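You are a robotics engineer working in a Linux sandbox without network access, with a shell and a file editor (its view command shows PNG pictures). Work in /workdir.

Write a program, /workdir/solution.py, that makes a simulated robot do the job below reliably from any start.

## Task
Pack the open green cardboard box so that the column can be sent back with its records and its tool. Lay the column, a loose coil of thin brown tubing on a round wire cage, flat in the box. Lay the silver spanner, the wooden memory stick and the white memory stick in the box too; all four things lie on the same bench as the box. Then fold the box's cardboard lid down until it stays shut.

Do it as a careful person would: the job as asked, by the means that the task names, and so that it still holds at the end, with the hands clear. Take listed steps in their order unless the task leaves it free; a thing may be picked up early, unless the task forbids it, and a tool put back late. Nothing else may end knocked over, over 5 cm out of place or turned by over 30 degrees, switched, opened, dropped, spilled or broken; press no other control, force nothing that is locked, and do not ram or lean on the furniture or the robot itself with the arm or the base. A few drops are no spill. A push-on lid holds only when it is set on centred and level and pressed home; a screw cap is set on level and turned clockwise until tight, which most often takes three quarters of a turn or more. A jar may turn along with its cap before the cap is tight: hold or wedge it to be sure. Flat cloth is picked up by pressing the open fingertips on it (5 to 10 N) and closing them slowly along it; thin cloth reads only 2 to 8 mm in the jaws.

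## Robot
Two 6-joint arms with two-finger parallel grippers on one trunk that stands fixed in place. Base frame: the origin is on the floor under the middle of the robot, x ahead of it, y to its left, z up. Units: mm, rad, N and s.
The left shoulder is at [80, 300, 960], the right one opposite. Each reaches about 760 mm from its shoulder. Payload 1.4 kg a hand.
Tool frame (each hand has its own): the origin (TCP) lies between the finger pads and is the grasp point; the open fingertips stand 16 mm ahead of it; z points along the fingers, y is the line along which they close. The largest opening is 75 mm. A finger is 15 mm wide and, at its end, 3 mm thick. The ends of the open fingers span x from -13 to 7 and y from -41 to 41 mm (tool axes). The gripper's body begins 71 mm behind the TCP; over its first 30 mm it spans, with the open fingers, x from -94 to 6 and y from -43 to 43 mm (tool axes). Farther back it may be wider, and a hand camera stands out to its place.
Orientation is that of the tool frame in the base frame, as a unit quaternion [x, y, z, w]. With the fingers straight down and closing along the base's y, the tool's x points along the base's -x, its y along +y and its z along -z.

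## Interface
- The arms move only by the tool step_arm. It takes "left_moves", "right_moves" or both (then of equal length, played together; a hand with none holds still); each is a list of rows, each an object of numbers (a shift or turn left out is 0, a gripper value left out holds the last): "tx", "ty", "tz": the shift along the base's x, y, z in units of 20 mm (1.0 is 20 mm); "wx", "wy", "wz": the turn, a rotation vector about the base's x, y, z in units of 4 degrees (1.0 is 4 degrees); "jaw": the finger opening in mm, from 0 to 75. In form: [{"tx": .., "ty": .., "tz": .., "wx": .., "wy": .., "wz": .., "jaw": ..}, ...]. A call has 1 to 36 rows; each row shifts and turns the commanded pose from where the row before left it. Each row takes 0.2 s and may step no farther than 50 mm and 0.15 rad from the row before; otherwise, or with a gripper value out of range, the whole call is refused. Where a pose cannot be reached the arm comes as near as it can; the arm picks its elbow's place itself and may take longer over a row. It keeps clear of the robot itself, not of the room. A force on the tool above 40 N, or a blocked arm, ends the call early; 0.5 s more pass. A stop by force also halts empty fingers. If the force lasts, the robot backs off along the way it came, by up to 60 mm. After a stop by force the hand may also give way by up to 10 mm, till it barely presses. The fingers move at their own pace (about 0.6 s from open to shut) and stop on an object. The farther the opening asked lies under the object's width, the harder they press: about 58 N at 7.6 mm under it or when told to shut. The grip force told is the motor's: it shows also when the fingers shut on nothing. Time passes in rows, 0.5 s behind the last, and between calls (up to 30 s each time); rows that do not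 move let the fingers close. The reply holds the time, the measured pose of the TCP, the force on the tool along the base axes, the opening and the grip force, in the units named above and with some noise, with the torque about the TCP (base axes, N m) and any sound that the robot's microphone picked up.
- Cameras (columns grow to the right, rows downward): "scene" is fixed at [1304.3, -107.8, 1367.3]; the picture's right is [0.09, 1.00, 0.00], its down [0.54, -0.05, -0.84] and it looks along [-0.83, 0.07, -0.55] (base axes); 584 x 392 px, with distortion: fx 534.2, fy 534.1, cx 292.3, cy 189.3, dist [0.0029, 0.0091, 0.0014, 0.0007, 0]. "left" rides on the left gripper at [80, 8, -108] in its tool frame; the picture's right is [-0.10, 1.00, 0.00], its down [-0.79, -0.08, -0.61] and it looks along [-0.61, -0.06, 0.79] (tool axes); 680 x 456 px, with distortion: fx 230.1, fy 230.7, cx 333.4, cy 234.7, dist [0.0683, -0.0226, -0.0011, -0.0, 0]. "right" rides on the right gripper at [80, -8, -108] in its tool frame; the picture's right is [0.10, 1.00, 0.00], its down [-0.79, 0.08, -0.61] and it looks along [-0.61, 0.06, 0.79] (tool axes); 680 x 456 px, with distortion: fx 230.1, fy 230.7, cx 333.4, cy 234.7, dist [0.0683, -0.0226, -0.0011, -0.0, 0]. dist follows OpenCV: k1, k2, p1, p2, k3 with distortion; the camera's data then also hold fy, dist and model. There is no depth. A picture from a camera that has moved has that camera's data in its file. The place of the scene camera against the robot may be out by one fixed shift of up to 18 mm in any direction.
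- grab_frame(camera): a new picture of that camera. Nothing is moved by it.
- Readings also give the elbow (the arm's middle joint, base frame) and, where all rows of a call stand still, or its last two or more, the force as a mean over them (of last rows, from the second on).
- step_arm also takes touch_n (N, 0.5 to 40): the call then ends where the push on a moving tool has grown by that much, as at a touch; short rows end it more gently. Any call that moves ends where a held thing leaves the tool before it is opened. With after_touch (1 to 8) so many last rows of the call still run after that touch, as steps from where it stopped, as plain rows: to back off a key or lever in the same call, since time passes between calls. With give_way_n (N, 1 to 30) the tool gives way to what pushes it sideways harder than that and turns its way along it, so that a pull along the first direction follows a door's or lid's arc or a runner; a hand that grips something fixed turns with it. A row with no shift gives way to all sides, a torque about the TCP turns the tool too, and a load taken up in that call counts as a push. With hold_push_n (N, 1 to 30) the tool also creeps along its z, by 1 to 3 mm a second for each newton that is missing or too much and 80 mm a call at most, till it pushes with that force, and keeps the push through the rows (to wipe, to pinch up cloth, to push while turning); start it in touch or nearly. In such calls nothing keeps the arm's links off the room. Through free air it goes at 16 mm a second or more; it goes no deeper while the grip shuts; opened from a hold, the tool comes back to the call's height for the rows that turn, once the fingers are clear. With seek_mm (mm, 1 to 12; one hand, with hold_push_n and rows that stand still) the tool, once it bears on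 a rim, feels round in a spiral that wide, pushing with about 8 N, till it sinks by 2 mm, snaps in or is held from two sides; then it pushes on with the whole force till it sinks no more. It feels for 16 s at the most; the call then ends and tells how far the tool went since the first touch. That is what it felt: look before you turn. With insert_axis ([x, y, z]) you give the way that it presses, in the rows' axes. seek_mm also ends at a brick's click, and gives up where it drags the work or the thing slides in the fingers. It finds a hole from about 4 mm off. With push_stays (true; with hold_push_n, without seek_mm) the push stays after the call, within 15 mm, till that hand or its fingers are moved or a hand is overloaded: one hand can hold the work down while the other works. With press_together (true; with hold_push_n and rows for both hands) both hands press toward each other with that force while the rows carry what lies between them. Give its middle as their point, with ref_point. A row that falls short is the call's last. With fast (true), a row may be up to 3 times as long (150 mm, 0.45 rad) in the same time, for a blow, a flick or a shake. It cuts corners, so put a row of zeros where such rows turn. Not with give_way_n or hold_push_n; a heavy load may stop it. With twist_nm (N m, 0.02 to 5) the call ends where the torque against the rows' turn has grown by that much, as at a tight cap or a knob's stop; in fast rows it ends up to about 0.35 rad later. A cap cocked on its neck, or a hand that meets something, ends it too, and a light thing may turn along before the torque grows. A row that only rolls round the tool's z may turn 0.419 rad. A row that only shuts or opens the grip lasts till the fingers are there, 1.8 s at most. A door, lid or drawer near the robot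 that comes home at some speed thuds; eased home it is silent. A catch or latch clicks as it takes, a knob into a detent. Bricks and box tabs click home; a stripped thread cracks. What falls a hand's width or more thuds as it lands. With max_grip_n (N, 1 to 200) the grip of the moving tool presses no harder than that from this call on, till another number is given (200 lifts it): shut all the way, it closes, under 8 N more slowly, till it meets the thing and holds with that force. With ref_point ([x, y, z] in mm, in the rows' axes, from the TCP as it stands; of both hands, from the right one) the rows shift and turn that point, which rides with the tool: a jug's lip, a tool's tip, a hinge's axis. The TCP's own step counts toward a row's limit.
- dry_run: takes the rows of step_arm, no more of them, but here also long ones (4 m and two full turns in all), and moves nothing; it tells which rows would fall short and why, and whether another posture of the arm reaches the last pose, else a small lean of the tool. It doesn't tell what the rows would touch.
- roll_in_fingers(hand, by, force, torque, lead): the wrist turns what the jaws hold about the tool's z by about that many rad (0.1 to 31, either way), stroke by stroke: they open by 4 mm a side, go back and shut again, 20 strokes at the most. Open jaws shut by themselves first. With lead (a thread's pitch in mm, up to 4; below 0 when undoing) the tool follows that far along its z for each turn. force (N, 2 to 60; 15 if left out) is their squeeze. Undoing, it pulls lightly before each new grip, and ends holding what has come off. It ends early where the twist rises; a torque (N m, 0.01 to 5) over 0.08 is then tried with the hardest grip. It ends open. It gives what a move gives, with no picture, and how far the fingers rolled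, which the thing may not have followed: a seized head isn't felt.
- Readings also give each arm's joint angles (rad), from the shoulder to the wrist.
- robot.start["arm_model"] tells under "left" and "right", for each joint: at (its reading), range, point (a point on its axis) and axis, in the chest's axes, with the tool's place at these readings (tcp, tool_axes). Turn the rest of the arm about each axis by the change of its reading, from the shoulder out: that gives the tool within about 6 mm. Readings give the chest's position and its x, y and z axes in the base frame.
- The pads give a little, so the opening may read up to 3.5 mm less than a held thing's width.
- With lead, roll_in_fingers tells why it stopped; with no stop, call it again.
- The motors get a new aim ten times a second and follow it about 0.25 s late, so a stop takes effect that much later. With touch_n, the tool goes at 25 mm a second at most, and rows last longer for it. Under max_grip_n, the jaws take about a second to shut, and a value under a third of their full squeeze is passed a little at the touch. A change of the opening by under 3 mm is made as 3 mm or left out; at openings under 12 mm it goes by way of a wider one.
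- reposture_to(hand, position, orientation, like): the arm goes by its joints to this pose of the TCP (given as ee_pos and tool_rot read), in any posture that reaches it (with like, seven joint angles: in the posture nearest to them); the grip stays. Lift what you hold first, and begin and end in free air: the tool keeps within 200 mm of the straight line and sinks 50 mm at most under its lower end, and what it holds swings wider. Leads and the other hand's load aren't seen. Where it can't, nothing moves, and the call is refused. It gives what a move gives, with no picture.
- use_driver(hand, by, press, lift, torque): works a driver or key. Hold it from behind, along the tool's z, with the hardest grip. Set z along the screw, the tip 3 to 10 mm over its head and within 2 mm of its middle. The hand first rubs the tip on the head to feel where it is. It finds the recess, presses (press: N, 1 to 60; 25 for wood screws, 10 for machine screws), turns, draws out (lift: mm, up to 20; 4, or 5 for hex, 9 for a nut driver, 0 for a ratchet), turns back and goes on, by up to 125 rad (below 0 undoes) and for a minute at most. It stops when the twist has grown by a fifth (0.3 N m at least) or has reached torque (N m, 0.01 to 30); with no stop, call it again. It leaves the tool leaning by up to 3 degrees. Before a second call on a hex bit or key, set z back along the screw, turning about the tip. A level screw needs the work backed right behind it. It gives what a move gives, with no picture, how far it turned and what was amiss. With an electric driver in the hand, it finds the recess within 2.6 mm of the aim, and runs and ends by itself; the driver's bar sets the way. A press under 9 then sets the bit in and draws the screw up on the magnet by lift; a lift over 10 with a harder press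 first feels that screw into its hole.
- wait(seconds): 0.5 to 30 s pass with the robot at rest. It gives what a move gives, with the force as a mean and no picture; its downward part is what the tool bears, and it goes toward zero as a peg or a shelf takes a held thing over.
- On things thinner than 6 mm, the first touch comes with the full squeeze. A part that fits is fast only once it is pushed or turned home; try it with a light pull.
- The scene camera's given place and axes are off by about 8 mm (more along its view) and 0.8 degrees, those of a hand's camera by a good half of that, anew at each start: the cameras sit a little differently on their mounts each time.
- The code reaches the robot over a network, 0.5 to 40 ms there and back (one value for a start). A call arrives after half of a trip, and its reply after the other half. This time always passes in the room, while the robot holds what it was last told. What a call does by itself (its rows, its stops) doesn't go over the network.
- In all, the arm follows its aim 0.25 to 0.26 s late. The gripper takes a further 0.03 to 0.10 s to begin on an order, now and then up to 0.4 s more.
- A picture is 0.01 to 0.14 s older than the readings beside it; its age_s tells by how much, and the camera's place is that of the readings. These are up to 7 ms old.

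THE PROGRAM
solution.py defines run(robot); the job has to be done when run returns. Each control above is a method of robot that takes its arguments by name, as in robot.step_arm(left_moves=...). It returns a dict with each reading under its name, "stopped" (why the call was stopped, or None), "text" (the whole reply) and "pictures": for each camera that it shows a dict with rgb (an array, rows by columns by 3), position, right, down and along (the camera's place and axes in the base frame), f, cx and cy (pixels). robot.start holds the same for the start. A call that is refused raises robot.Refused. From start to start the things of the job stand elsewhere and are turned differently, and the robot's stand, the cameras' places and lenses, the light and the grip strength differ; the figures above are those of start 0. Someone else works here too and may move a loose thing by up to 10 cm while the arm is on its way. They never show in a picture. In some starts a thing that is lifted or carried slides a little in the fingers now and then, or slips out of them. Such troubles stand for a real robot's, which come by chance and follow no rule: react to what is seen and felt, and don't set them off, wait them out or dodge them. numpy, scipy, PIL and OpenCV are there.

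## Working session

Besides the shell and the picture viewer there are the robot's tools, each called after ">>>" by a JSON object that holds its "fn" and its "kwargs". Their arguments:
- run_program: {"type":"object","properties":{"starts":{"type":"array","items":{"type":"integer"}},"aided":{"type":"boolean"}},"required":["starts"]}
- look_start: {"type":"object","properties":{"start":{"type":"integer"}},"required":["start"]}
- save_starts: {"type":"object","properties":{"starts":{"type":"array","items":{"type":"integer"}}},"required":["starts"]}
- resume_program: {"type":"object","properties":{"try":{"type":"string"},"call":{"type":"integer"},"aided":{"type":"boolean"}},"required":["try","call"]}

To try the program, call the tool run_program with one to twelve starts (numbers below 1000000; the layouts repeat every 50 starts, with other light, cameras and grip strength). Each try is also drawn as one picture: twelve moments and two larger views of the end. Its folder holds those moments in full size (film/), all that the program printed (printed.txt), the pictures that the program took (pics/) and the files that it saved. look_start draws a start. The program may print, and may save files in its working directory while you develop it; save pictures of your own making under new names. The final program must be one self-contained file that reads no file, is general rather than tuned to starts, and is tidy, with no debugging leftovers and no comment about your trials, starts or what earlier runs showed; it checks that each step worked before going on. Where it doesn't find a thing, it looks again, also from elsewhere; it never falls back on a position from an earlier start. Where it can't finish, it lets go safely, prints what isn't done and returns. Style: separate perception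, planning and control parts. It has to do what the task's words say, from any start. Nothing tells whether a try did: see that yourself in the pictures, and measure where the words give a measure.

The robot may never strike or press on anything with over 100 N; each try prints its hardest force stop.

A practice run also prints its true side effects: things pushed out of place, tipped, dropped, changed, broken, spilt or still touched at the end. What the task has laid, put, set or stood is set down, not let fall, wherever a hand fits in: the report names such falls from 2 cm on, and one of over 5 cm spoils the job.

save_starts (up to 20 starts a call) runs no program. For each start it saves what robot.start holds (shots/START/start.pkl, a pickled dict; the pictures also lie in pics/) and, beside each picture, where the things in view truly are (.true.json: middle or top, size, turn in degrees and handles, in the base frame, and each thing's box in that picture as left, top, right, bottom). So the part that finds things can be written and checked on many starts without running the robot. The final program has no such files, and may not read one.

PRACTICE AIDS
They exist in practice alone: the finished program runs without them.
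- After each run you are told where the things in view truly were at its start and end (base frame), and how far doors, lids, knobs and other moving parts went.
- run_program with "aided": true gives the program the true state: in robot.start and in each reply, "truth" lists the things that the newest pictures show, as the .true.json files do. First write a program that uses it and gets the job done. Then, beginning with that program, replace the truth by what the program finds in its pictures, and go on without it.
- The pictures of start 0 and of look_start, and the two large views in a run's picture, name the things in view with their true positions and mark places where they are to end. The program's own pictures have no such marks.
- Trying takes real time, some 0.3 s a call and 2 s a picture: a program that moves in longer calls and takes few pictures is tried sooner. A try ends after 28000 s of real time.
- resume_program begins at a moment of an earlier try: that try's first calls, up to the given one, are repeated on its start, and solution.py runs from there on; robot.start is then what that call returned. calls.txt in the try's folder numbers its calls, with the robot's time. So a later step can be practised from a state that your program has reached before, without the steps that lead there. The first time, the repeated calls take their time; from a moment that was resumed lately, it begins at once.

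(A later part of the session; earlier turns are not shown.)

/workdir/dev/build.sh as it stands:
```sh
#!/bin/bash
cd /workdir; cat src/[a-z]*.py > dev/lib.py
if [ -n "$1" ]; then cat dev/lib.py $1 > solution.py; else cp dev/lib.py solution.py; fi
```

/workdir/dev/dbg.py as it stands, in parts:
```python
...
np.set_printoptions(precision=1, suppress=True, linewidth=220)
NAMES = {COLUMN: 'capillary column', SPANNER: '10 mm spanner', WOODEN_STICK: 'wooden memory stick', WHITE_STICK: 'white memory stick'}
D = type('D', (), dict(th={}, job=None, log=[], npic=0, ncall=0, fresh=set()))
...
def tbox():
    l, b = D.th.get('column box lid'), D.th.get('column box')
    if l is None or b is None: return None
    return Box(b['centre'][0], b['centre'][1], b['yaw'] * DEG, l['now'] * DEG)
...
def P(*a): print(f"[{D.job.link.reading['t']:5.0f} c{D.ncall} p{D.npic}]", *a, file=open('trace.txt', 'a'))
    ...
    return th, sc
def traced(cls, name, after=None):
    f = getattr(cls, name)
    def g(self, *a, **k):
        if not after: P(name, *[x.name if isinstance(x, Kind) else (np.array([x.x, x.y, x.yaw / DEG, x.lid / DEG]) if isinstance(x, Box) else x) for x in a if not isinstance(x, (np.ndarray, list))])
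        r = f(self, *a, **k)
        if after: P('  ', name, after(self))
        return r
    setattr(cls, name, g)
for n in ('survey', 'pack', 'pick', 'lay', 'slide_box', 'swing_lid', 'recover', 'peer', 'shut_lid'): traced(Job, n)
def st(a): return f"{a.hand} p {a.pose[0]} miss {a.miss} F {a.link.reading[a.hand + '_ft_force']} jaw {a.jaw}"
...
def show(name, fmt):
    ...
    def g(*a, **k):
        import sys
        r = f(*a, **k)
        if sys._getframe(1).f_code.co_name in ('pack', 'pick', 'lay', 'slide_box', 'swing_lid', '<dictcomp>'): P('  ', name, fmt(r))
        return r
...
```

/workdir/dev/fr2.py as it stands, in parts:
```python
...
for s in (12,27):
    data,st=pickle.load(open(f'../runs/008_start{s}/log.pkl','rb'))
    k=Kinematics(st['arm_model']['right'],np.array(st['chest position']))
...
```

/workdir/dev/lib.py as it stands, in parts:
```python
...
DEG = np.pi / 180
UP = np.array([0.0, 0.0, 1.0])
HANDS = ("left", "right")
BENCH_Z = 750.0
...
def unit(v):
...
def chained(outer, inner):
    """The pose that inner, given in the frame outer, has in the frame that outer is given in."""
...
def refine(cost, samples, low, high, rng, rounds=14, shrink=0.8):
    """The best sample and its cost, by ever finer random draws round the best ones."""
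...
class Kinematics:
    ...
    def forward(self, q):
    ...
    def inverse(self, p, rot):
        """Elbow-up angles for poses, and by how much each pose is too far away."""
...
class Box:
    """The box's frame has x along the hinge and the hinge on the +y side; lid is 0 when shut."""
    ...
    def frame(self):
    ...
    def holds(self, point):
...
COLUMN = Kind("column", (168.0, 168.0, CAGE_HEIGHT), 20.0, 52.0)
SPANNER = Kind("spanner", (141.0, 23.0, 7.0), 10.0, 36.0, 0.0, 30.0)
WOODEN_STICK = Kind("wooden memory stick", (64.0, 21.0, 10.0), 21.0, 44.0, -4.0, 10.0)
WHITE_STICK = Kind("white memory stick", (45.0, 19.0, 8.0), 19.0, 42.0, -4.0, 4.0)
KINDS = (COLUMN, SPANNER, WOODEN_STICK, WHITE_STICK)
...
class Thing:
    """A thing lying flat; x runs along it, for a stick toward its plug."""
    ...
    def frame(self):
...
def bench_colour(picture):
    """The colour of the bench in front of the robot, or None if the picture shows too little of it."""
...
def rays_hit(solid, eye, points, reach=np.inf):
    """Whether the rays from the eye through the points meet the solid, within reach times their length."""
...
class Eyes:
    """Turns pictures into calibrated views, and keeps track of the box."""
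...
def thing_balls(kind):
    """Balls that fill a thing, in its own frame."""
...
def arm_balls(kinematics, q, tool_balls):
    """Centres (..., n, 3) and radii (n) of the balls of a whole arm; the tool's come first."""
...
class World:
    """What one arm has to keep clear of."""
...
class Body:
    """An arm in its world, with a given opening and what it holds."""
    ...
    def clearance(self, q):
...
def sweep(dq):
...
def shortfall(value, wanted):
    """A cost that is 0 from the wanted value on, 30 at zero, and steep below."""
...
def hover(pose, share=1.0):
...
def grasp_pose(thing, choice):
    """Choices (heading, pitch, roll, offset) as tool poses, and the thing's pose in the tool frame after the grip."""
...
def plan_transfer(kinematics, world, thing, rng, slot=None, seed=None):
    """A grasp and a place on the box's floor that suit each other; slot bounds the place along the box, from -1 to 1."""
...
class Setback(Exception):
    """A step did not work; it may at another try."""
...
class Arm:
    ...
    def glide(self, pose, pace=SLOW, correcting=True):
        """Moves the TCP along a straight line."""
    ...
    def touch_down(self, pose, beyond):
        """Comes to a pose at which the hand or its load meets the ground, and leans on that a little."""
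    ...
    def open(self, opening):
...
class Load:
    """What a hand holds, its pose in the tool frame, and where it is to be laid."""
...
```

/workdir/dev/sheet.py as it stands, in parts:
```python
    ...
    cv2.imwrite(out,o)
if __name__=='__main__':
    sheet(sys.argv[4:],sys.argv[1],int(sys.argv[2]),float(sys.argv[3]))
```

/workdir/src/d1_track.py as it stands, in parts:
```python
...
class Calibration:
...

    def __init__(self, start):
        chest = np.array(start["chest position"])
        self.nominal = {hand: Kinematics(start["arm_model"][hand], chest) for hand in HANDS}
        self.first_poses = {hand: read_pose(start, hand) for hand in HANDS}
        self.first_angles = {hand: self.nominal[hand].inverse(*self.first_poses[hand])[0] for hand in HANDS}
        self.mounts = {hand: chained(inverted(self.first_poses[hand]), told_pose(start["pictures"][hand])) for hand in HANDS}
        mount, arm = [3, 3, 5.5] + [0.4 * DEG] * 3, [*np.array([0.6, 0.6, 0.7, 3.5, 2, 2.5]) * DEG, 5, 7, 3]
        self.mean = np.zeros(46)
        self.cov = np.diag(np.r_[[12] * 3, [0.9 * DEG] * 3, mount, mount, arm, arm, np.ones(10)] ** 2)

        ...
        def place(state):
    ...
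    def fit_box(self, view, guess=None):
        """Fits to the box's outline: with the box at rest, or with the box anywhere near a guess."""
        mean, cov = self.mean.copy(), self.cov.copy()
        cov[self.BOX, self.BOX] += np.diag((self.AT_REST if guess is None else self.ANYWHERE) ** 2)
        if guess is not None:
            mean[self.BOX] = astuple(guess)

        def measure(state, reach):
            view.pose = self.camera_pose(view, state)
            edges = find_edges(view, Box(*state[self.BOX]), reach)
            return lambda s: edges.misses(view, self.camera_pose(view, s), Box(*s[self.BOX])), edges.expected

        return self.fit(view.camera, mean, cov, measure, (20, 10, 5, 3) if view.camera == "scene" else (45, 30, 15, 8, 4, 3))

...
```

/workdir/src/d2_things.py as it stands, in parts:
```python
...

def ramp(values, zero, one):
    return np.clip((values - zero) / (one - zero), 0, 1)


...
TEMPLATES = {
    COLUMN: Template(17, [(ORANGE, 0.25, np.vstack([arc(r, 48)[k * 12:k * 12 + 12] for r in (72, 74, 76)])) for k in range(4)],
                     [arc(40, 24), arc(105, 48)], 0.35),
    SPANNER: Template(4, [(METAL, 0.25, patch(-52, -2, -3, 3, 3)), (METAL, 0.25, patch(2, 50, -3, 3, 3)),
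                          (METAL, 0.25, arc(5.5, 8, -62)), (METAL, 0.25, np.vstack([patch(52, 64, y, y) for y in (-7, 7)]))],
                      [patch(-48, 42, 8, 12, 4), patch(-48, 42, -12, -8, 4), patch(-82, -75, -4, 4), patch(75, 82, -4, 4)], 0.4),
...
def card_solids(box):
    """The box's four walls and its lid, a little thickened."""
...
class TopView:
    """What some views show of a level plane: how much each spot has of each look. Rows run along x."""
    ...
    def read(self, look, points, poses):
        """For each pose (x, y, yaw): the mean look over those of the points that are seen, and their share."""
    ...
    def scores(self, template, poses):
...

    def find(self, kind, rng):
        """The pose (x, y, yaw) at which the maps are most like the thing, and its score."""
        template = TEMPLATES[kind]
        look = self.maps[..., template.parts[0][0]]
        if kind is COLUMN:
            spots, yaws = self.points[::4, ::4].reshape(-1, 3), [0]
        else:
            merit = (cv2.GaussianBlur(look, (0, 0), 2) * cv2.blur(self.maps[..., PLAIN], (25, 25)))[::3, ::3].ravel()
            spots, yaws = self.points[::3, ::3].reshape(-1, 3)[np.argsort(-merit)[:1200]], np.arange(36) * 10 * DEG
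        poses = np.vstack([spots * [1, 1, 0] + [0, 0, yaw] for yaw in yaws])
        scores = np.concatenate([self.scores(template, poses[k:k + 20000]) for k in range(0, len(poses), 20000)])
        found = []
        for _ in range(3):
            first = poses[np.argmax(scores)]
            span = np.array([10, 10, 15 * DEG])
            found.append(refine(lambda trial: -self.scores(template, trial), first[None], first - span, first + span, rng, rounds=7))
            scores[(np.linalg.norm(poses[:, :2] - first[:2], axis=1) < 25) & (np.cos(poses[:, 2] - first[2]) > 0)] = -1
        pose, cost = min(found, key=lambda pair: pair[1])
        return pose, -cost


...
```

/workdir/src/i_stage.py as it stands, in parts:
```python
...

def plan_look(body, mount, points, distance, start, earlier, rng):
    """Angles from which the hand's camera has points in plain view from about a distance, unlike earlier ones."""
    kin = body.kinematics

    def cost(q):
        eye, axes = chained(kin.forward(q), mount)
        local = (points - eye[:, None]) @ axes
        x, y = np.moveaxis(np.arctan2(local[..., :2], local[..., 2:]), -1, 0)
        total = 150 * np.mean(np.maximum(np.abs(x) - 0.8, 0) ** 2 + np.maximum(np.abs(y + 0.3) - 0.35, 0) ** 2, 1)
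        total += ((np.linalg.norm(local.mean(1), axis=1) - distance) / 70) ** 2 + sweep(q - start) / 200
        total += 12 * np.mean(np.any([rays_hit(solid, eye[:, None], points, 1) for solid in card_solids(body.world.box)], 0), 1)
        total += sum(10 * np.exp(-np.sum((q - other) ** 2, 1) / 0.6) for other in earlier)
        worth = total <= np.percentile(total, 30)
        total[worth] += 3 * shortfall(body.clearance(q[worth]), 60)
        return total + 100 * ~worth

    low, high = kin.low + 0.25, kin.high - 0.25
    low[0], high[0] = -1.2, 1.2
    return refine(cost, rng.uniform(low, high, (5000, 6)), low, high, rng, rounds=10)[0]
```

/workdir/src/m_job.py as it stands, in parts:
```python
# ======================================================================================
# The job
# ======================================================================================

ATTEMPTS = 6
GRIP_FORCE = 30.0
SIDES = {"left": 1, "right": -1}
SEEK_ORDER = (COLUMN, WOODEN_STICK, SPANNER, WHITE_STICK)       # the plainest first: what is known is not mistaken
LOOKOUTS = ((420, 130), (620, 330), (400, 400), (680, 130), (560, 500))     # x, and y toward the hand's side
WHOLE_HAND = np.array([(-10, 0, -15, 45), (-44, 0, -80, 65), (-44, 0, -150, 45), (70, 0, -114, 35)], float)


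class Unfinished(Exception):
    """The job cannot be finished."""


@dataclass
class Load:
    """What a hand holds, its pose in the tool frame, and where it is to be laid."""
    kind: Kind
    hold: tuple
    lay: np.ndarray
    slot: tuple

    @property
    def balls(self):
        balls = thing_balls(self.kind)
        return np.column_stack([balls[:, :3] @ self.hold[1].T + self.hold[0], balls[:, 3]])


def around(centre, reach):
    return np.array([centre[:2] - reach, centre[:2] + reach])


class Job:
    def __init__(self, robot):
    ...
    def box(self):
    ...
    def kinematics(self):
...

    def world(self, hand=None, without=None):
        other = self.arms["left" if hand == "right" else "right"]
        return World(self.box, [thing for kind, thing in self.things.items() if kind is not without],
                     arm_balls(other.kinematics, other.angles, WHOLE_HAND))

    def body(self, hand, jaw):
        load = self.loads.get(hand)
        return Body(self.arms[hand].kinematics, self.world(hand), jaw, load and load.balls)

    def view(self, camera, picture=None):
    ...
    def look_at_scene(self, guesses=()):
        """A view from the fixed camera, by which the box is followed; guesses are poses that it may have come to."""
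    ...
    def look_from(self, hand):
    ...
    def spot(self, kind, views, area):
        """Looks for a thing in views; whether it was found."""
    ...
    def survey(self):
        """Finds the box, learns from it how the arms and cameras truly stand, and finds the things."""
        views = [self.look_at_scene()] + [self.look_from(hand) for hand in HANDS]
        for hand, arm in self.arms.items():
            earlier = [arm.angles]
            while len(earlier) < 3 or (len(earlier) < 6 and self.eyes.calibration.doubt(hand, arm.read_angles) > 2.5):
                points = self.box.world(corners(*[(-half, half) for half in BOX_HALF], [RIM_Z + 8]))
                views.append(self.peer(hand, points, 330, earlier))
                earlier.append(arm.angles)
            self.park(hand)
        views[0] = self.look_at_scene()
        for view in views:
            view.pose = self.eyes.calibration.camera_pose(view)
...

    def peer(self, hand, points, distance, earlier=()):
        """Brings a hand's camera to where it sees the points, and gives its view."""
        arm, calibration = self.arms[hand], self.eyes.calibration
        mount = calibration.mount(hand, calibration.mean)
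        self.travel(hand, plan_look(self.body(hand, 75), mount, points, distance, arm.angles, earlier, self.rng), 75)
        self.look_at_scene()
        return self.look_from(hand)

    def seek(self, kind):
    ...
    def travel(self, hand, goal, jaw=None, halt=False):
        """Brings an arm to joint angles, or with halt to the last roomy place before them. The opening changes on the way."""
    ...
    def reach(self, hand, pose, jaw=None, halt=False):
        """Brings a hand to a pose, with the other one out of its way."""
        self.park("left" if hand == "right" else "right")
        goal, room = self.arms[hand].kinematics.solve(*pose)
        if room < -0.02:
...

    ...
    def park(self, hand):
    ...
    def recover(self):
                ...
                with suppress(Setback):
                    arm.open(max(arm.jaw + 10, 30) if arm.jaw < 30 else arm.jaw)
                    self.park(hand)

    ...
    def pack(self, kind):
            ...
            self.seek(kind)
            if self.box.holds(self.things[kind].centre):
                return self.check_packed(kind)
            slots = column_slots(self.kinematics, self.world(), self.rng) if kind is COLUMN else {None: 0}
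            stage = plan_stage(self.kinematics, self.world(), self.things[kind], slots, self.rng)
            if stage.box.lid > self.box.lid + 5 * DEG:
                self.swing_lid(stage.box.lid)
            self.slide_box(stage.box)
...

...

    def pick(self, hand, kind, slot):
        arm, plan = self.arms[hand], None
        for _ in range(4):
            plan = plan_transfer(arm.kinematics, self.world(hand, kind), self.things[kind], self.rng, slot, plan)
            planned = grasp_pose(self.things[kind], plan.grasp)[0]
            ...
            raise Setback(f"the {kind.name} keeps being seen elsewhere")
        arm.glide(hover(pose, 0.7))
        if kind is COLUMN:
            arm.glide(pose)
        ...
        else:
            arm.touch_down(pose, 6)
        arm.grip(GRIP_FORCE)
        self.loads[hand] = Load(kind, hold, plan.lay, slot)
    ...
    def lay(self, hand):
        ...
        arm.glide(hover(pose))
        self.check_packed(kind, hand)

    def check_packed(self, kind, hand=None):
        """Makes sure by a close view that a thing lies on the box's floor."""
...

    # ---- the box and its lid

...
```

View /workdir/runs/011_start0/film.png

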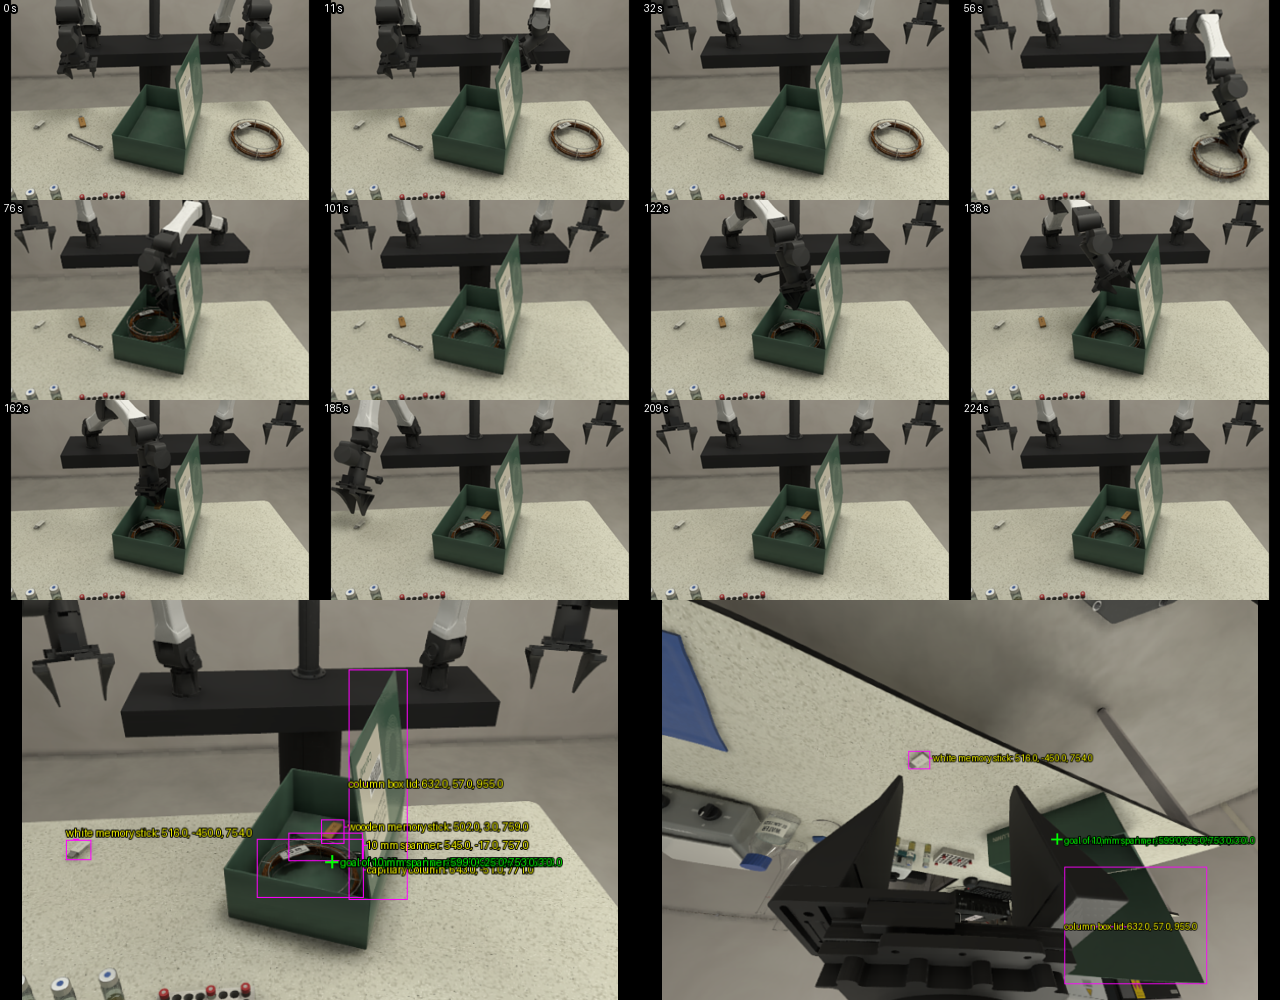

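```bash
cd /workdir/dev; cat > logs.py <<'E'
from lib import *
import pickle,glob,sys
NAMES = {COLUMN: 'capillary column', SPANNER: '10 mm spanner', WOODEN_STICK: 'wooden memory stick', WHITE_STICK: 'white memory stick'}
BYNAME={k.name:k for k in KINDS}
def tbox(th):
    l, b = th.get('column box lid'), th.get('column box')
    return Box(b['centre'][0], b['centre'][1], b['yaw'] * DEG, l['now'] * DEG)
def tt(th,kind):
    t = th.get(NAMES[kind])
    return t and Thing(kind, np.array(t['centre'], float), (t['yaw'] + (90 if 'stick' in t['name'] else 0)) * DEG)
class Run:
    def __init__(s,name):
        s.dir=glob.glob(f'/workdir/runs/{name}*')[0];s.log,s.start=pickle.load(open(s.dir+'/log.pkl','rb'))
    def rgb(s,n): return cv2.imdecode(s.log[n-1][1]['rgb'],1)
    def view(s,n,after=True):
        cam,pic,reading,th,mean,cov,loads,things=s.log[n-1]
        if after and n<len(s.log): mean,cov=s.log[n][4:6]
        E=Eyes(s.start);E.calibration.mean,E.calibration.cov=mean.copy(),cov.copy();E.mount_known=set(HANDS);E.box_known=True
        for c,p,*_ in s.log[:n]:
            if c==cam and ('white' not in p):
                p['white']=bench_colour(dict(p,rgb=cv2.imdecode(p['rgb'],1)))
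            if c==cam and p['white'] is not None: E.whites[cam]=p['white']
        L={h:Load(BYNAME[k],hold,None,None).balls for h,(k,hold) in loads.items()}
        s.E,s.th,s.things=E,th,{BYNAME[k]:Thing(BYNAME[k],*v) for k,v in things.items()}
        return E.view(cam,dict(pic,rgb=s.rgb(n)),reading,L)
def sheet(ims,cols,path,scale=1):
    h=max(i.shape[0] for i in ims);w=max(i.shape[1] for i in ims)
    ims=[np.pad(i,((0,h-i.shape[0]),(0,w-i.shape[1]),(0,0))) for i in ims]
    ims+=[0*ims[0]]*(-len(ims)%cols)
    im=np.vstack([np.hstack(ims[k:k+cols]) for k in range(0,len(ims),cols)])
    cv2.imwrite(path,cv2.resize(im,None,fx=scale,fy=scale,interpolation=cv2.INTER_AREA)[...,::-1])
if __name__=='__main__':
    r=Run(sys.argv[1]);ims=[]
    for n in sys.argv[2:]:
        im=r.rgb(int(n)).copy();cv2.putText(im,n,(5,20),0,.7,(255,255,0),2);ims.append(im)
    sheet(ims,2 if len(ims)<=4 else 3,'/workdir/view/s.png',1 if len(ims)<=4 else .75)
E
python logs.py 011 50 32 34 43 22 19
```

```text
(no output)
```

View /workdir/view/s.png

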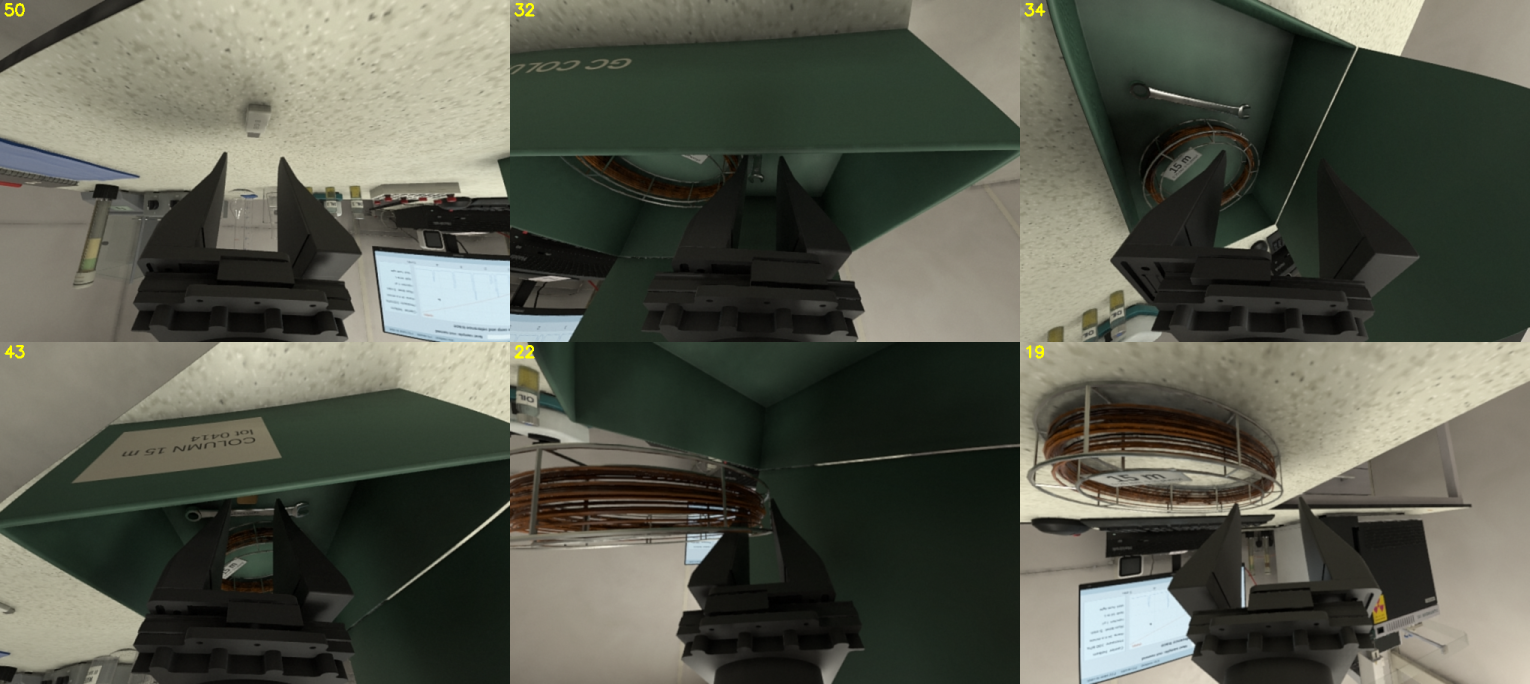

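```bash
cd /workdir; tail -7 dev/feas6.out; python - <<'E'
s=open('src/i_stage.py').read()
a=s.index('def plan_look')
s=s[:a]
open('src/i_stage.py','w').write(s)
open('src/j_look.py','w').write('''# ======================================================================================
# Planning: where to look from
# ======================================================================================

def plan_look(body, mount, points, distance, steepness, near, earlier, rng):
    """Angles from which the hand's camera has points in plain view, from about a distance and steeply enough.

    They are like the near angles and unlike the earlier ones."""
    kin = body.kinematics

    def cost(q):
        tool = kin.forward(q)
        eye, axes = chained(tool, mount)
        local = (points - eye[:, None]) @ axes
        x, y = np.moveaxis(np.arctan2(local[..., :2], local[..., 2:]), -1, 0)
        total = 150 * np.mean(np.maximum(np.abs(x) - 0.8, 0) ** 2 + np.maximum(np.abs(y + 0.3) - 0.35, 0) ** 2, 1)
        total += (4 * np.linalg.norm(local.mean(1), axis=1) / distance - 4) ** 2 + sweep(q - near) / 150
        total += 60 * np.maximum(steepness - np.arcsin(unit(eye - points.mean(0))[:, 2]), 0) ** 2 + shortfall(-tool[1][:, 2, 2], 0.4)
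        total += 20 * np.mean(np.any([rays_hit(solid, eye[:, None], points, 1) for solid in card_solids(body.world.box)], 0), 1)
        total += sum(10 * np.exp(-np.sum((q - other) ** 2, 1) / 0.6) for other in earlier)
        worth = total <= np.percentile(total, 30)
        total[worth] += 3 * shortfall(body.clearance(q[worth]), 50)
        return total + 100 * ~worth

    low, high = kin.low + 0.2, kin.high - 0.2
    low[0], high[0] = -1.3, 1.3
    samples = np.vstack([rng.uniform(low, high, (5000, 6)), np.clip(near + rng.normal(size=(1000, 6)) * 0.3, low, high)])
    return refine(cost, samples, low, high, rng, rounds=10)[0]


''')

s=open('src/d2_things.py').read()
s=s.rstrip()+'''


def is_there(thing, views, box, rng):
    """Whether views show at least a fair likeness of a thing at its place."""
    top = TopView(views, box, around(thing.centre, 50 + thing.kind.size[0] / 2), BENCH_Z + TEMPLATES[thing.kind].height)
    return top.best_near(thing.kind, np.array([*thing.centre[:2], thing.yaw]), rng)[1] > 0.2


'''
s=s.replace('''def ramp(''','''def around(centre, reach):
    return np.array([centre[:2] - reach, centre[:2] + reach])


def ramp(''')
s=s.replace('''    def find(self, kind, rng):''','''    def best_near(self, kind, pose, rng):
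        span = np.array([10, 10, 15 * DEG])
        pose, cost = refine(lambda trial: -self.scores(TEMPLATES[kind], trial), pose[None], pose - span, pose + span, rng, rounds=7)
        return pose, -cost

    def find(self, kind, rng):''')
s=s.replace('''            span = np.array([10, 10, 15 * DEG])
            found.append(refine(lambda trial: -self.scores(template, trial), first[None], first - span, first + span, rng, rounds=7))
''','''            found.append(self.best_near(kind, first, rng))
''')
s=s.replace('''        pose, cost = min(found, key=lambda pair: pair[1])
        return pose, -cost
''','''        return max(found, key=lambda pair: pair[1])
''')
open('src/d2_things.py','w').write(s)

s=open('src/d1_track.py').read()
s=s.replace('''        if guess is not None:
            mean[self.BOX] = astuple(guess)
''','''        if guess is not None:
            mean[self.BOX] = astuple(guess)
        if view.camera in HANDS:
            cov[self.ARM[view.camera], self.ARM[view.camera]] += np.diag(self.POSTURE ** 2)
''')
s=s.replace('''
    def __init__(self, start):
        chest =''','''    POSTURE = np.array([*np.array([0.05, 0.08, 0.08, 0.15, 0.1, 0.1]) * DEG, 0.3, 0.3, 0.3])     # change from picture to picture

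    def __init__(self, start):
        chest =''')
open('src/d1_track.py','w').write(s)

s=open('src/m_job.py').read()
s=s.replace('''def around(centre, reach):
    return np.array([centre[:2] - reach, centre[:2] + reach])


''','')
s=s.replace("views.append(self.peer(hand, points, 330, earlier))","views.append(self.peer(hand, points, 330, 30 * DEG, earlier=earlier))")
s=s.replace('''    def peer(self, hand, points, distance, earlier=()):
        """Brings a hand's camera to where it sees the points, and gives its view."""
        arm, calibration = self.arms[hand], self.eyes.calibration
        mount = calibration.mount(hand, calibration.mean)
        self.travel(hand, plan_look(self.body(hand, 75), mount, points, distance, arm.angles, earlier, self.rng), 75)
        self.look_at_scene()
        return self.look_from(hand)
''','''    def peer(self, hand, points, distance, steepness=55 * DEG, near=None, earlier=()):
        """Brings a hand's camera to where it sees the points, and gives its view."""
        arm, calibration = self.arms[hand], self.eyes.calibration
        self.park(OTHER[hand])
        mount, near = calibration.mount(hand, calibration.mean), arm.angles if near is None else near
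        self.travel(hand, plan_look(self.body(hand, 75), mount, points, distance, steepness, near, earlier, self.rng), 75)
        self.look_at_scene()
        return self.look_from(hand)

    def inspect(self, hand, kind, reach, near=None):
        """Looks closely for a thing within reach of where it should be, if need be from two sides; whether it was found."""
        thing, earlier = self.things[kind], []
        points = thing_balls(kind)[:, :3] @ thing.frame[1].T + thing.centre + 5 * UP
        for _ in range(2):
            view = self.peer(hand, points, 170 + kind.size[0] / 3, near=near, earlier=earlier)
            if self.spot(kind, [view], around(thing.centre, reach + kind.size[0] / 2)):
                return True
            earlier.append(self.arms[hand].angles)
        return False
''')
s=s.replace('''self.park("left" if hand == "right" else "right")''','self.park(OTHER[hand])').replace('''self.arms["left" if hand == "right" else "right"]''','self.arms[OTHER[hand]]')
s=s.replace('''SIDES = {"left": 1, "right": -1}''','''SIDES, OTHER = {"left": 1, "right": -1}, {"left": "right", "right": "left"}''')
s=s.replace('''    def world(self, hand=None, without=None):
        other = self.arms[OTHER[hand]]
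        return World(self.box, [thing for kind, thing in self.things.items() if kind is not without],
                     arm_balls(other.kinematics, other.angles, WHOLE_HAND))

    def body(self, hand, jaw):
        load = self.loads.get(hand)
        return Body(self.arms[hand].kinematics, self.world(hand), jaw, load and load.balls)
''','''    def world(self, without=None):
        return World(self.box, [thing for kind, thing in self.things.items() if kind is not without])

    def body(self, hand, jaw):
        other, load = self.arms[OTHER[hand]], self.loads.get(hand)
        world = replace(self.world(), other_arm=arm_balls(other.kinematics, other.angles, WHOLE_HAND))
        return Body(self.arms[hand].kinematics, world, jaw, load and load.balls)
''')
s=s.replace("self.world(hand, kind)","self.world(kind)").replace("self.world(hand)","self.world()")
a=s.index("    def pick(");b=s.index("        arm.glide(hover(pose, 0.7))\n        if kind is COLUMN")
s=s[:a]+'''    def plan_pick(self, hand, kind, slot, seed=None):
        plan = plan_transfer(self.arms[hand].kinematics, self.world(kind), self.things[kind], self.rng, slot, seed)
        return plan, *grasp_pose(self.things[kind], plan.grasp)

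    def pick(self, hand, kind, slot):
        arm = self.arms[hand]
        plan, pose, hold = self.plan_pick(hand, kind, slot)
        for again in (False, True):
            before = self.things[kind].centre
            if not self.inspect(hand, kind, 110, arm.kinematics.inverse(*hover(pose, 2))[0]):
                self.mistaken.append(self.things.pop(kind))
                raise Setback(f"the {kind.name} is not where it was seen")
            plan, pose, hold = self.plan_pick(hand, kind, slot, plan)
            self.reach(hand, hover(pose), kind.opening)
            unmoved = again and np.linalg.norm(self.things[kind].centre - before) < 10
            if unmoved or is_there(self.things[kind], [self.look_at_scene(), self.look_from(hand)], self.box, self.rng):
                break
        else:
            raise Setback(f"the {kind.name} keeps being moved")
'''+s[b+len("        arm.glide(hover(pose, 0.7))\n"):]
a=s.index("        self.check_packed(kind, hand)");b=s.index("    # ---- the box and its lid")
s=s[:a]+'''        self.inspect(hand, kind, 40)

'''+s[b:]
s=s.replace('''            if self.box.holds(self.things[kind].centre):
                return self.check_packed(kind)
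''','''            if self.box.holds(self.things[kind].centre):
                if not self.inspect("left" if kind is COLUMN else "right", kind, 40):
                    self.mistaken.append(self.things.pop(kind))
                    raise Setback(f"the {kind.name} is not in the box after all")
                return
''')
s=s.replace("        arm.touch_down(pose, 6)\n        arm.open(kind.grip_width + 14)","        arm.touch_down(pose, 3)\n        arm.open(kind.grip_width + 14)")
s=s.replace('''                    arm.open(max(arm.jaw + 10, 30) if arm.jaw < 30 else arm.jaw)
''','''                    if arm.jaw < 25:
                        arm.open(34)
''')
open('src/m_job.py','w').write(s)
s=open('dev/dbg.py').read()
s=s.replace("def traced(","""_is_there = is_there
def is_there(thing, views, box, rng):
    sc = [TopView(v, box, around(thing.centre, 50 + thing.kind.size[0] / 2), BENCH_Z + TEMPLATES[thing.kind].height).best_near(thing.kind, np.array([*thing.centre[:2], thing.yaw]), np.random.default_rng(0))[1] for v in (views, views[:1], views[1:])]
    r = _is_there(thing, views, box, rng); P('   is_there', r, np.round(sc, 2).tolist()); return r
def traced(""",1)
s=s.replace("('pack', 'pick', 'lay',","('pack', 'plan_pick', 'lay',").replace("'recover', 'peer', 'shut_lid'","'recover', 'shut_lid'")
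open('dev/dbg.py','w').write(s)
E
dev/build.sh dev/dbg.py; python -c "import solution"
```

```text
33 619,  76,-124:  | l 0+7 | r 7+10 | [-60,10,0] r 5+2 | r 2+8 back 0  30s
34 500, -29,  30:  | W [-20,0,-35] l 1+1 | r 1+2 | r 0+2 | r 0+2 back 0  26s
35 568,  -3,   2:  | W l 1+2 | r 1+2 | r 2+2 | r 1+10  18s
36 616,  44,  87:  | W [-40,0,20] l 0+8 | [-130,0,-15] r 3+8 | r 2+2 | r 0+1 back 2  60s
37 564,  62,-169:  | l 0+1 | W r 1+6 | r 6+2 | r 1+3  21s
38 511,  22,  24:  | [-30,0,-55] l 1+2 | r 2+2 | r 0+3 | r 0+1 back 0  28s
39 504, -53,  13:  | r 2+2 | r 1+2 | r 0+2 | r 0+3  9s
```

>>> {"fn": "run_program", "kwargs": {"starts": [0,3,13,4], "aided": true}}

```text
start 0: the program ran to its end; ended at 302 s after 232 calls; force stops 0; side effects: none; picture: runs/012_start0/film.png
truly, at the start (base frame, mm): capillary column middle [661.0, 278.0, 767.0], turned 115.0 degrees; column box top [600.0, -25.0, 753.0], turned -22.0 degrees; wooden memory stick middle [510.0, -304.0, 755.0], turned 107.0 degrees; white memory stick middle [516.0, -450.0, 754.0], turned -115.0 degrees; 10 mm spanner middle [618.0, -279.0, 753.0], turned 57.0 degrees; column box lid middle [633.0, 57.0, 955.0], turned to 79.9 degrees (shut 0.0, open 100.0); column box middle [600.0, -25.0, 799.0], turned -22.0 degrees
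truly, at the end (base frame, mm): capillary column middle [632.0, -41.0, 771.0], turned 67.0 degrees; column box top [598.0, -25.0, 753.0], turned -22.0 degrees; wooden memory stick middle [626.0, -42.0, 759.0], turned 97.0 degrees; white memory stick middle [490.0, -20.0, 758.0], turned -112.0 degrees; 10 mm spanner middle [535.0, -17.0, 757.0], turned 63.0 degrees; column box lid middle [598.0, -25.0, 849.0], turned to -0.0 degrees (shut 0.0, open 100.0)
truly, parts that move: column box lid turns from 0 (shut) to 100 (open) degrees: 79.9 at the start, -0 to 80.7 on the way, -0 at the end
Setback: the right arm was stopped in row 3 (right hand): the held thing left the tool; the commanded pose is now the measured one
The box is packed and shut.

start 3: the program ran to its end; ended at 299 s after 228 calls; force stops 0; side effects: none; picture: runs/012_start3/film.png
truly, at the start (base frame, mm): capillary column middle [441.0, 377.0, 767.0], turned -100.0 degrees; column box top [508.0, 13.0, 753.0], turned -120.0 degrees; wooden memory stick middle [557.0, -227.0, 755.0], turned -156.0 degrees; white memory stick middle [489.0, -310.0, 754.0], turned 34.0 degrees; 10 mm spanner middle [603.0, -422.0, 753.0], turned 16.0 degrees; column box lid middle [585.0, -31.0, 955.0], turned to 79.9 degrees (shut 0.0, open 100.0); column box middle [508.0, 13.0, 799.0], turned -120.0 degrees; headspace cap middle [805.0, -260.0, 821.0], turned -90.0 degrees; headspace cap middle [805.0, -364.0, 821.0], turned -90.0 degrees; headspace cap middle [813.0, -312.0, 821.0], turned -90.0 degrees; headspace vial middle [805.0, -260.0, 787.0], turned -90.0 degrees; headspace vial middle [805.0, -364.0, 787.0], turned -90.0 degrees; headspace vial middle [813.0, -312.0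, 787.0], turned -90.0 degrees; vial cap middle [804.0, -200.0, 782.0], turned -90.0 degrees; sample vial middle [804.0, -200.0, 768.0], turned -90.0 degrees; vial cap middle [804.0, -143.0, 782.0], turned -90.0 degrees
truly, at the end (base frame, mm): capillary column middle [531.0, 53.0, 771.0], turned -137.0 degrees; column box lid middle [513.0, 12.0, 849.0], turned to -0.0 degrees (shut 0.0, open 100.0)
truly, parts that move: column box lid turns from 0 (shut) to 100 (open) degrees: 79.9 at the start, -0 to 79.9 on the way, -0 at the end; vortex switch turns from -10 (shut) to 10 (open) degrees: -10 at the start, -10 to -10 on the way, -10 at the end
Setback: the left arm was stopped in row 3 (left hand): the held thing left the tool; the commanded pose is now the measured one
The box is packed and shut.

start 13: the program ran to its end; ended at 533 s after 399 calls; force stops 0; side effects: none; picture: runs/012_start13/film.png
truly, at the start (base frame, mm): capillary column middle [587.0, 331.0, 767.0], turned 174.0 degrees; column box top [613.0, 43.0, 753.0], turned 82.0 degrees; wooden memory stick middle [422.0, -183.0, 755.0], turned 93.0 degrees; white memory stick middle [472.0, -334.0, 754.0], turned 87.0 degrees; 10 mm spanner middle [592.0, -328.0, 753.0], turned -172.0 degrees; column box lid middle [525.0, 56.0, 955.0], turned to 79.9 degrees (shut 0.0, open 100.0); headspace cap middle [805.0, -314.0, 821.0], turned -90.0 degrees; headspace vial middle [805.0, -314.0, 787.0], turned -90.0 degrees; column box middle [613.0, 43.0, 799.0], turned 82.0 degrees; headspace cap middle [813.0, -262.0, 821.0], turned -90.0 degrees; headspace cap middle [805.0, -210.0, 821.0], turned -90.0 degrees; headspace vial middle [813.0, -262.0,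 787.0], turned -90.0 degrees; headspace vial middle [805.0, -210.0, 787.0], turned -90.0 degrees; lab beaker middle [815.0, -400.0, 797.0], turned -90.0 degrees
truly, at the end (base frame, mm): column box lid middle [610.0, 47.0, 849.0], turned to -0.0 degrees (shut 0.0, open 100.0); microfibre cloth middle [513.0, -762.0, 753.0], its own corners [[414.0, -660.0, 753.0], [409.0, -854.0, 753.0], [605.0, -861.0, 753.0], [610.0, -666.0, 754.0]], 100% lying open
truly, parts that move: column box lid turns from 0 (shut) to 100 (open) degrees: 79.9 at the start, -0 to 99 on the way, -0 at the end; pad zero key slides from 0 (shut) to 3 (open) mm: -0 at the start, -0 to -0 on the way, -0 at the end; right key slides from 0 (shut) to 3 (open) mm: -0 at the start, -0 to -0 on the way, -0 at the end; pad dot key slides from 0 (shut) to 3 (open) mm: -0 at the start, -0 to -0 on the way, -0 at the end; down key slides from 0 (shut) to 3 (open) mm: -0 at the start, -0 to -0 on the way, -0 at the end; vortex switch turns from -10 (shut) to 10 (open) degrees: -10 at the start, -10 to -10 on the way, -10 at the end; vortex cup slides from 0 (shut) to 3 (open) mm: -0 at the start, -0 to -0 on the way, -0 at the end
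Setback: the lid stands ajar
Setback: the lid stands ajar
Setback: the lid stands ajar
Setback: the lid stands ajar
Setback: the lid stands ajar
Setback: the lid stands ajar
Not finished, as the lid stands ajar: the lid is not shut

start 4: the program ran to its end; ended at 417 s after 309 calls; force stops 0; side effects: none; picture: runs/012_start4/film.png
truly, at the start (base frame, mm): capillary column middle [601.0, 354.0, 767.0], turned 148.0 degrees; column box top [536.0, 37.0, 753.0], turned 34.0 degrees; wooden memory stick middle [511.0, -207.0, 755.0], turned 170.0 degrees; white memory stick middle [503.0, -376.0, 754.0], turned -88.0 degrees; 10 mm spanner middle [596.0, -297.0, 753.0], turned -113.0 degrees; column box lid middle [487.0, 111.0, 955.0], turned to 79.9 degrees (shut 0.0, open 100.0); column box middle [536.0, 37.0, 799.0], turned 34.0 degrees; headspace cap middle [805.0, -260.0, 821.0], turned -90.0 degrees; headspace cap middle [805.0, -364.0, 821.0], turned -90.0 degrees; headspace cap middle [813.0, -312.0, 821.0], turned -90.0 degrees; headspace vial middle [805.0, -260.0, 787.0], turned -90.0 degrees; headspace vial middle [805.0, -364.0, 787.0], turned -90.0 degrees; headspace vial middle [813.0, -312.0, 787.0], turned -90.0 degrees; vial cap middle [804.0, -200.0, 782.0], turned -90.0 degrees; vial cap middle [804.0, -143.0, 782.0], turned -90.0 degrees
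truly, at the end (base frame, mm): capillary column middle [558.0, 55.0, 771.0], turned -138.0 degrees; white memory stick middle [437.0, -21.0, 758.0], turned -65.0 degrees; column box lid middle [535.0, 34.0, 849.0], turned to -0.0 degrees (shut 0.0, open 100.0)
truly, parts that move: column box lid turns from 0 (shut) to 100 (open) degrees: 79.9 at the start, -0 to 79.9 on the way, -0 at the end; vortex switch turns from -10 (shut) to 10 (open) degrees: -10 at the start, -10 to -10 on the way, -10 at the end
Setback: the right arm was stopped in row 3 (right hand): the held thing left the tool; the commanded pose is now the measured one
Setback: the lid stands ajar
Setback: the lid stands ajar
The box is packed and shut.
```

```bash
cd /workdir; for s in 0 3 4; do echo == $s; grep -B4 -A22 "left the tool" runs/012_start$s/trace.txt | grep -v "fit \(left\|right\)" | cut -c1-170 | head -24; done; tail -qn1 runs/012*/trace.txt; grep -h HEARD runs/012*/trace.txt
```

```text
== 0
[  114 c73 p31]    is_there True [0.77, 0.72, 0.79]
[  119 c78 p31]    settle right p [ 601.2 -307.3  772.7] miss [-0.7  0.8 -1.6] F [-8.1, 0.5, 0.9] jaw 36.0
[  121 c80 p31]    touch_down right p [ 600.7 -307.   767.7] miss [-1.7  0.7  6.4] F [-3.7, 0.8, 3.0] jaw 36.0
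[  123 c81 p31]    grip right p [ 597.5 -305.3  767.1] miss [-4.8  2.4  5.8] F [-3.1, -0.3, 3.4] jaw 10.2
[  125 c83 p31] SETBACK the right arm was stopped in row 3 (right hand): the held thing left the tool; the commanded pose is now the measured one
[  125 c83 p31] recover
[  126 c84 p31]    open right p [ 602.4 -308.5  809.5] miss [0.5 0.4 0. ] F [2.2, -0.1, 0.1] jaw 33.9
[  130 c85 p31]    travel right p [ 339.  -449.8  968.5] miss [-0.9  0.2 -1.5] F [3.4, -0.1, 0.4] jaw 74.7 clear 107 4s
[  130 c85 p31] pack spanner
[  130 c88 p34]    spot wooden memory stick ['s', 'l', 'r'] 0.66 [ 513.5 -311.4] err [ 2.  -3.3] yaw 1
[  130 c88 p34]    spot white memory stick ['s', 'l', 'r'] 0.72 [ 517.5 -458. ] err [-1. -4.] yaw 0
[  130 c88 p34]    spot spanner ['s', 'l', 'r'] 0.72 [ 616.4 -286.2] err [ 1.  -3.7] yaw 1
[  130 c88 p34]    plan_stage right None 6
[  130 c88 p34] slide_box [599.8 -28.5 -21.6  81.5]
[  130 c88 p34] pick right spanner None
[  130 c88 p34]    plan_transfer 3+2 grasp [56.7 17.8 -2.3] -0.89 lay [-62.2 -19.6] [61.9  1.3 -1.3]
[  137 c89 p34]    travel right p [ 592.1 -297.2  855.1] miss [ 0.7 -0.6 -3.5] F [-7.3, -0.5, -1.9] jaw 74.7 clear 59 7s
[  137 c91 p36]    spot spanner ['r'] 0.80 [ 614.1 -283.2] err [-1.3 -1.2] yaw -0
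[  137 c91 p36]    plan_transfer 3+2 grasp [56.2 17.2 -1.7] -0.87 lay [-62.2 -20. ] [61.9  1.1  0.5]
[  140 c92 p36]    travel right p [ 595.8 -308.8  805.2] miss [-0.6  0.9 -1.9] F [-14.8, 0.5, 0.2] jaw 49.8 clear 35 3s
[  140 c94 p38]    is_there False [0.02, -0.0, 0.02]
[  142 c95 p38]    travel right p [ 587.6 -294.5  859.4] miss [ 0.3 -1.5  4.3] F [12.9, 0.0, 0.7] jaw 74.7 clear 62 2s
== 3
[   54 c29 p19]    is_there True [0.75, 0.52, 0.78]
[   60 c36 p19]    settle left p [511.1 353.  798. ] miss [-0.6 -1.1 29.1] F [0.3, -2.1, 21.7] jaw 52.0
[   62 c37 p19]    grip left p [517.  363.8 797.8] miss [ 5.3  9.8 28.3] F [-4.8, -1.7, 21.4] jaw 17.7
[   64 c38 p19] SETBACK the left arm was stopped in row 3 (left hand): the held thing left the tool; the commanded pose is now the measured one
[   64 c38 p19] recover
[   65 c39 p19]    open left p [517.2 362.1 802.3] miss [ 0.1 -1.1 -0. ] F [0.8, 0.7, 1.8] jaw 34.0
[   70 c40 p19]    travel left p [340.  447.5 968.6] miss [-0.1 -2.5 -1.4] F [6.6, 1.8, 2.4] jaw 74.8 clear 101 5s
[   70 c40 p19] pack column
[   70 c43 p22]    spot wooden memory stick ['s', 'l', 'r'] 0.57 [ 551.9 -211.5] err [-6.2 15.1] yaw -178
[   70 c43 p22]    spot spanner ['s', 'l', 'r'] 0.80 [ 601.7 -422.7] err [-3.7 -1.3] yaw -1
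[   70 c43 p22]    spot white memory stick ['s', 'l', 'r'] 0.69 [ 488.3 -311. ] err [-2.4 -0.8] yaw 8
[   70 c43 p22]    spot column ['s', 'l', 'r'] 0.69 [454.  375.4] err [4.  1.8] yaw 0
[   70 c43 p22]    plan_stage left (-1, -0.5) 7
[   70 c43 p22] slide_box [ 507.5   13.  -119.6   80.1]
[   70 c43 p22] pick left column (-1, -0.5)
[   70 c43 p22]    plan_transfer 0+3 grasp [-71.6  15.6   0.2] -0.47 lay [-45.6  -7.1] [-59.5  -1.4  -0.8]
[   78 c44 p22]    travel left p [393.2 371.4 851.1] miss [-1.   0.  -3.8] F [-3.5, 0.2, 1.6] jaw 74.8 clear 76 8s
[   78 c46 p24]    spot column ['l'] 0.73 [450.7 373.4] err [1.2 0. ] yaw 0
[   78 c46 p24]    plan_transfer 0+3 grasp [-25.7  16.3  -0.1] -0.48 lay [-49.3  -7. ] [-59.8  -0.8  -1.1]
[   82 c47 p24]    travel left p [416.1 307.9 808.6] miss [ 0.2 -0.1 -0.2] F [-4.6, -0.3, 2.1] jaw 52.0 clear 27 4s
[   82 c49 p26]    is_there True [0.74, 0.81, 0.76]
[   85 c52 p26]    settle left p [418.3 306.3 767.8] miss [-0.3 -0.5 -1.1] F [0.9, 1.4, 2.3] jaw 52.0
== 4
[  164 c96 p34]    is_there True [0.71, 0.81, 0.71]
[  167 c99 p34]    settle right p [ 584.7 -323.4  773.5] miss [-0.4 -0.8 -0.8] F [-0.7, -0.2, -0.1] jaw 35.9
[  169 c101 p34]    touch_down right p [ 583.3 -322.   767.9] miss [-2.1  0.2  6.7] F [-2.7, -0.2, 3.5] jaw 35.9
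[  170 c102 p34]    grip right p [ 580.4 -320.8  767.1] miss [-5.   1.4  6. ] F [-5.0, -1.5, 3.2] jaw 12.0
[  172 c103 p34] SETBACK the right arm was stopped in row 3 (right hand): the held thing left the tool; the commanded pose is now the measured one
[  172 c103 p34] recover
[  173 c104 p34]    open right p [ 583.9 -322.   787.2] miss [-0.2  0.5 -0.1] F [-1.3, -0.3, 0.1] jaw 34.0
[  176 c105 p34]    travel right p [ 340.5 -449.4  969.5] miss [ 0.5  0.6 -0.5] F [5.6, -1.9, 2.3] jaw 74.7 clear 103 4s
[  176 c105 p34] pack spanner
[  176 c108 p37]    spot wooden memory stick ['s', 'l', 'r'] 0.71 [ 511.3 -207. ] err [3.1 2.3] yaw -1
[  176 c108 p37]    spot white memory stick ['s', 'l', 'r'] 0.73 [ 502.9 -380.1] err [ 4.  -1.8] yaw -3
[  176 c108 p37]    spot spanner ['s', 'l', 'r'] 0.78 [ 593.3 -297.1] err [2.9 1.9] yaw -0
[  176 c108 p37]    plan_stage right None 5
[  176 c108 p37] slide_box [497.   37.7 -21.4  79.6]
[  176 c108 p37] pick right spanner None
[  176 c108 p37]    plan_transfer 2+2 grasp [66.2 18.1 -1.2] 0.79 lay [-77.6 -20. ] [-114.6   -1.8   -0. ]
[  183 c109 p37]    travel right p [ 568.9 -300.1  849.4] miss [-1.7 -1.5 -0.3] F [-10.7, 0.7, -0.5] jaw 74.7 clear 55 6s
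[  183 c111 p39]    spot spanner ['r'] 0.87 [ 595.9 -296. ] err [4.8 2.8] yaw -0
[  183 c111 p39]    plan_transfer 3+2 grasp [63.1 15.7 -2.1] 0.80 lay [-77. -20.] [-117.4   -1.1   -0.3]
[  186 c112 p39]    travel right p [ 581.1 -322.7  802.1] miss [-1.8 -0.6 -5. ] F [5.7, 1.2, 0.4] jaw 38.6 clear 32 3s
[  186 c114 p41]    is_there True [0.7, 0.8, 0.71]
[  191 c120 p41]    settle right p [ 583.  -320.3  770.3] miss [-1.2 -0.1 -3.9] F [3.3, -0.4, -0.7] jaw 35.5
[  193 c122 p41]    touch_down right p [ 586.2 -319.9  769.6] miss [ 1.6 -0.2  8.3] F [-2.4, -1.0, 0.9] jaw 35.5
[  302 c232 p79] real 449s cpu 59s
[  533 c399 p110] real 754s cpu 111s
[  299 c228 p75] real 425s cpu 52s
[  417 c309 p94] real 631s cpu 92s
[  292 c226 p77] HEARD thud
[  366 c268 p83] HEARD thud
[  292 c223 p73] HEARD thud
[  348 c257 p82] HEARD thud
```

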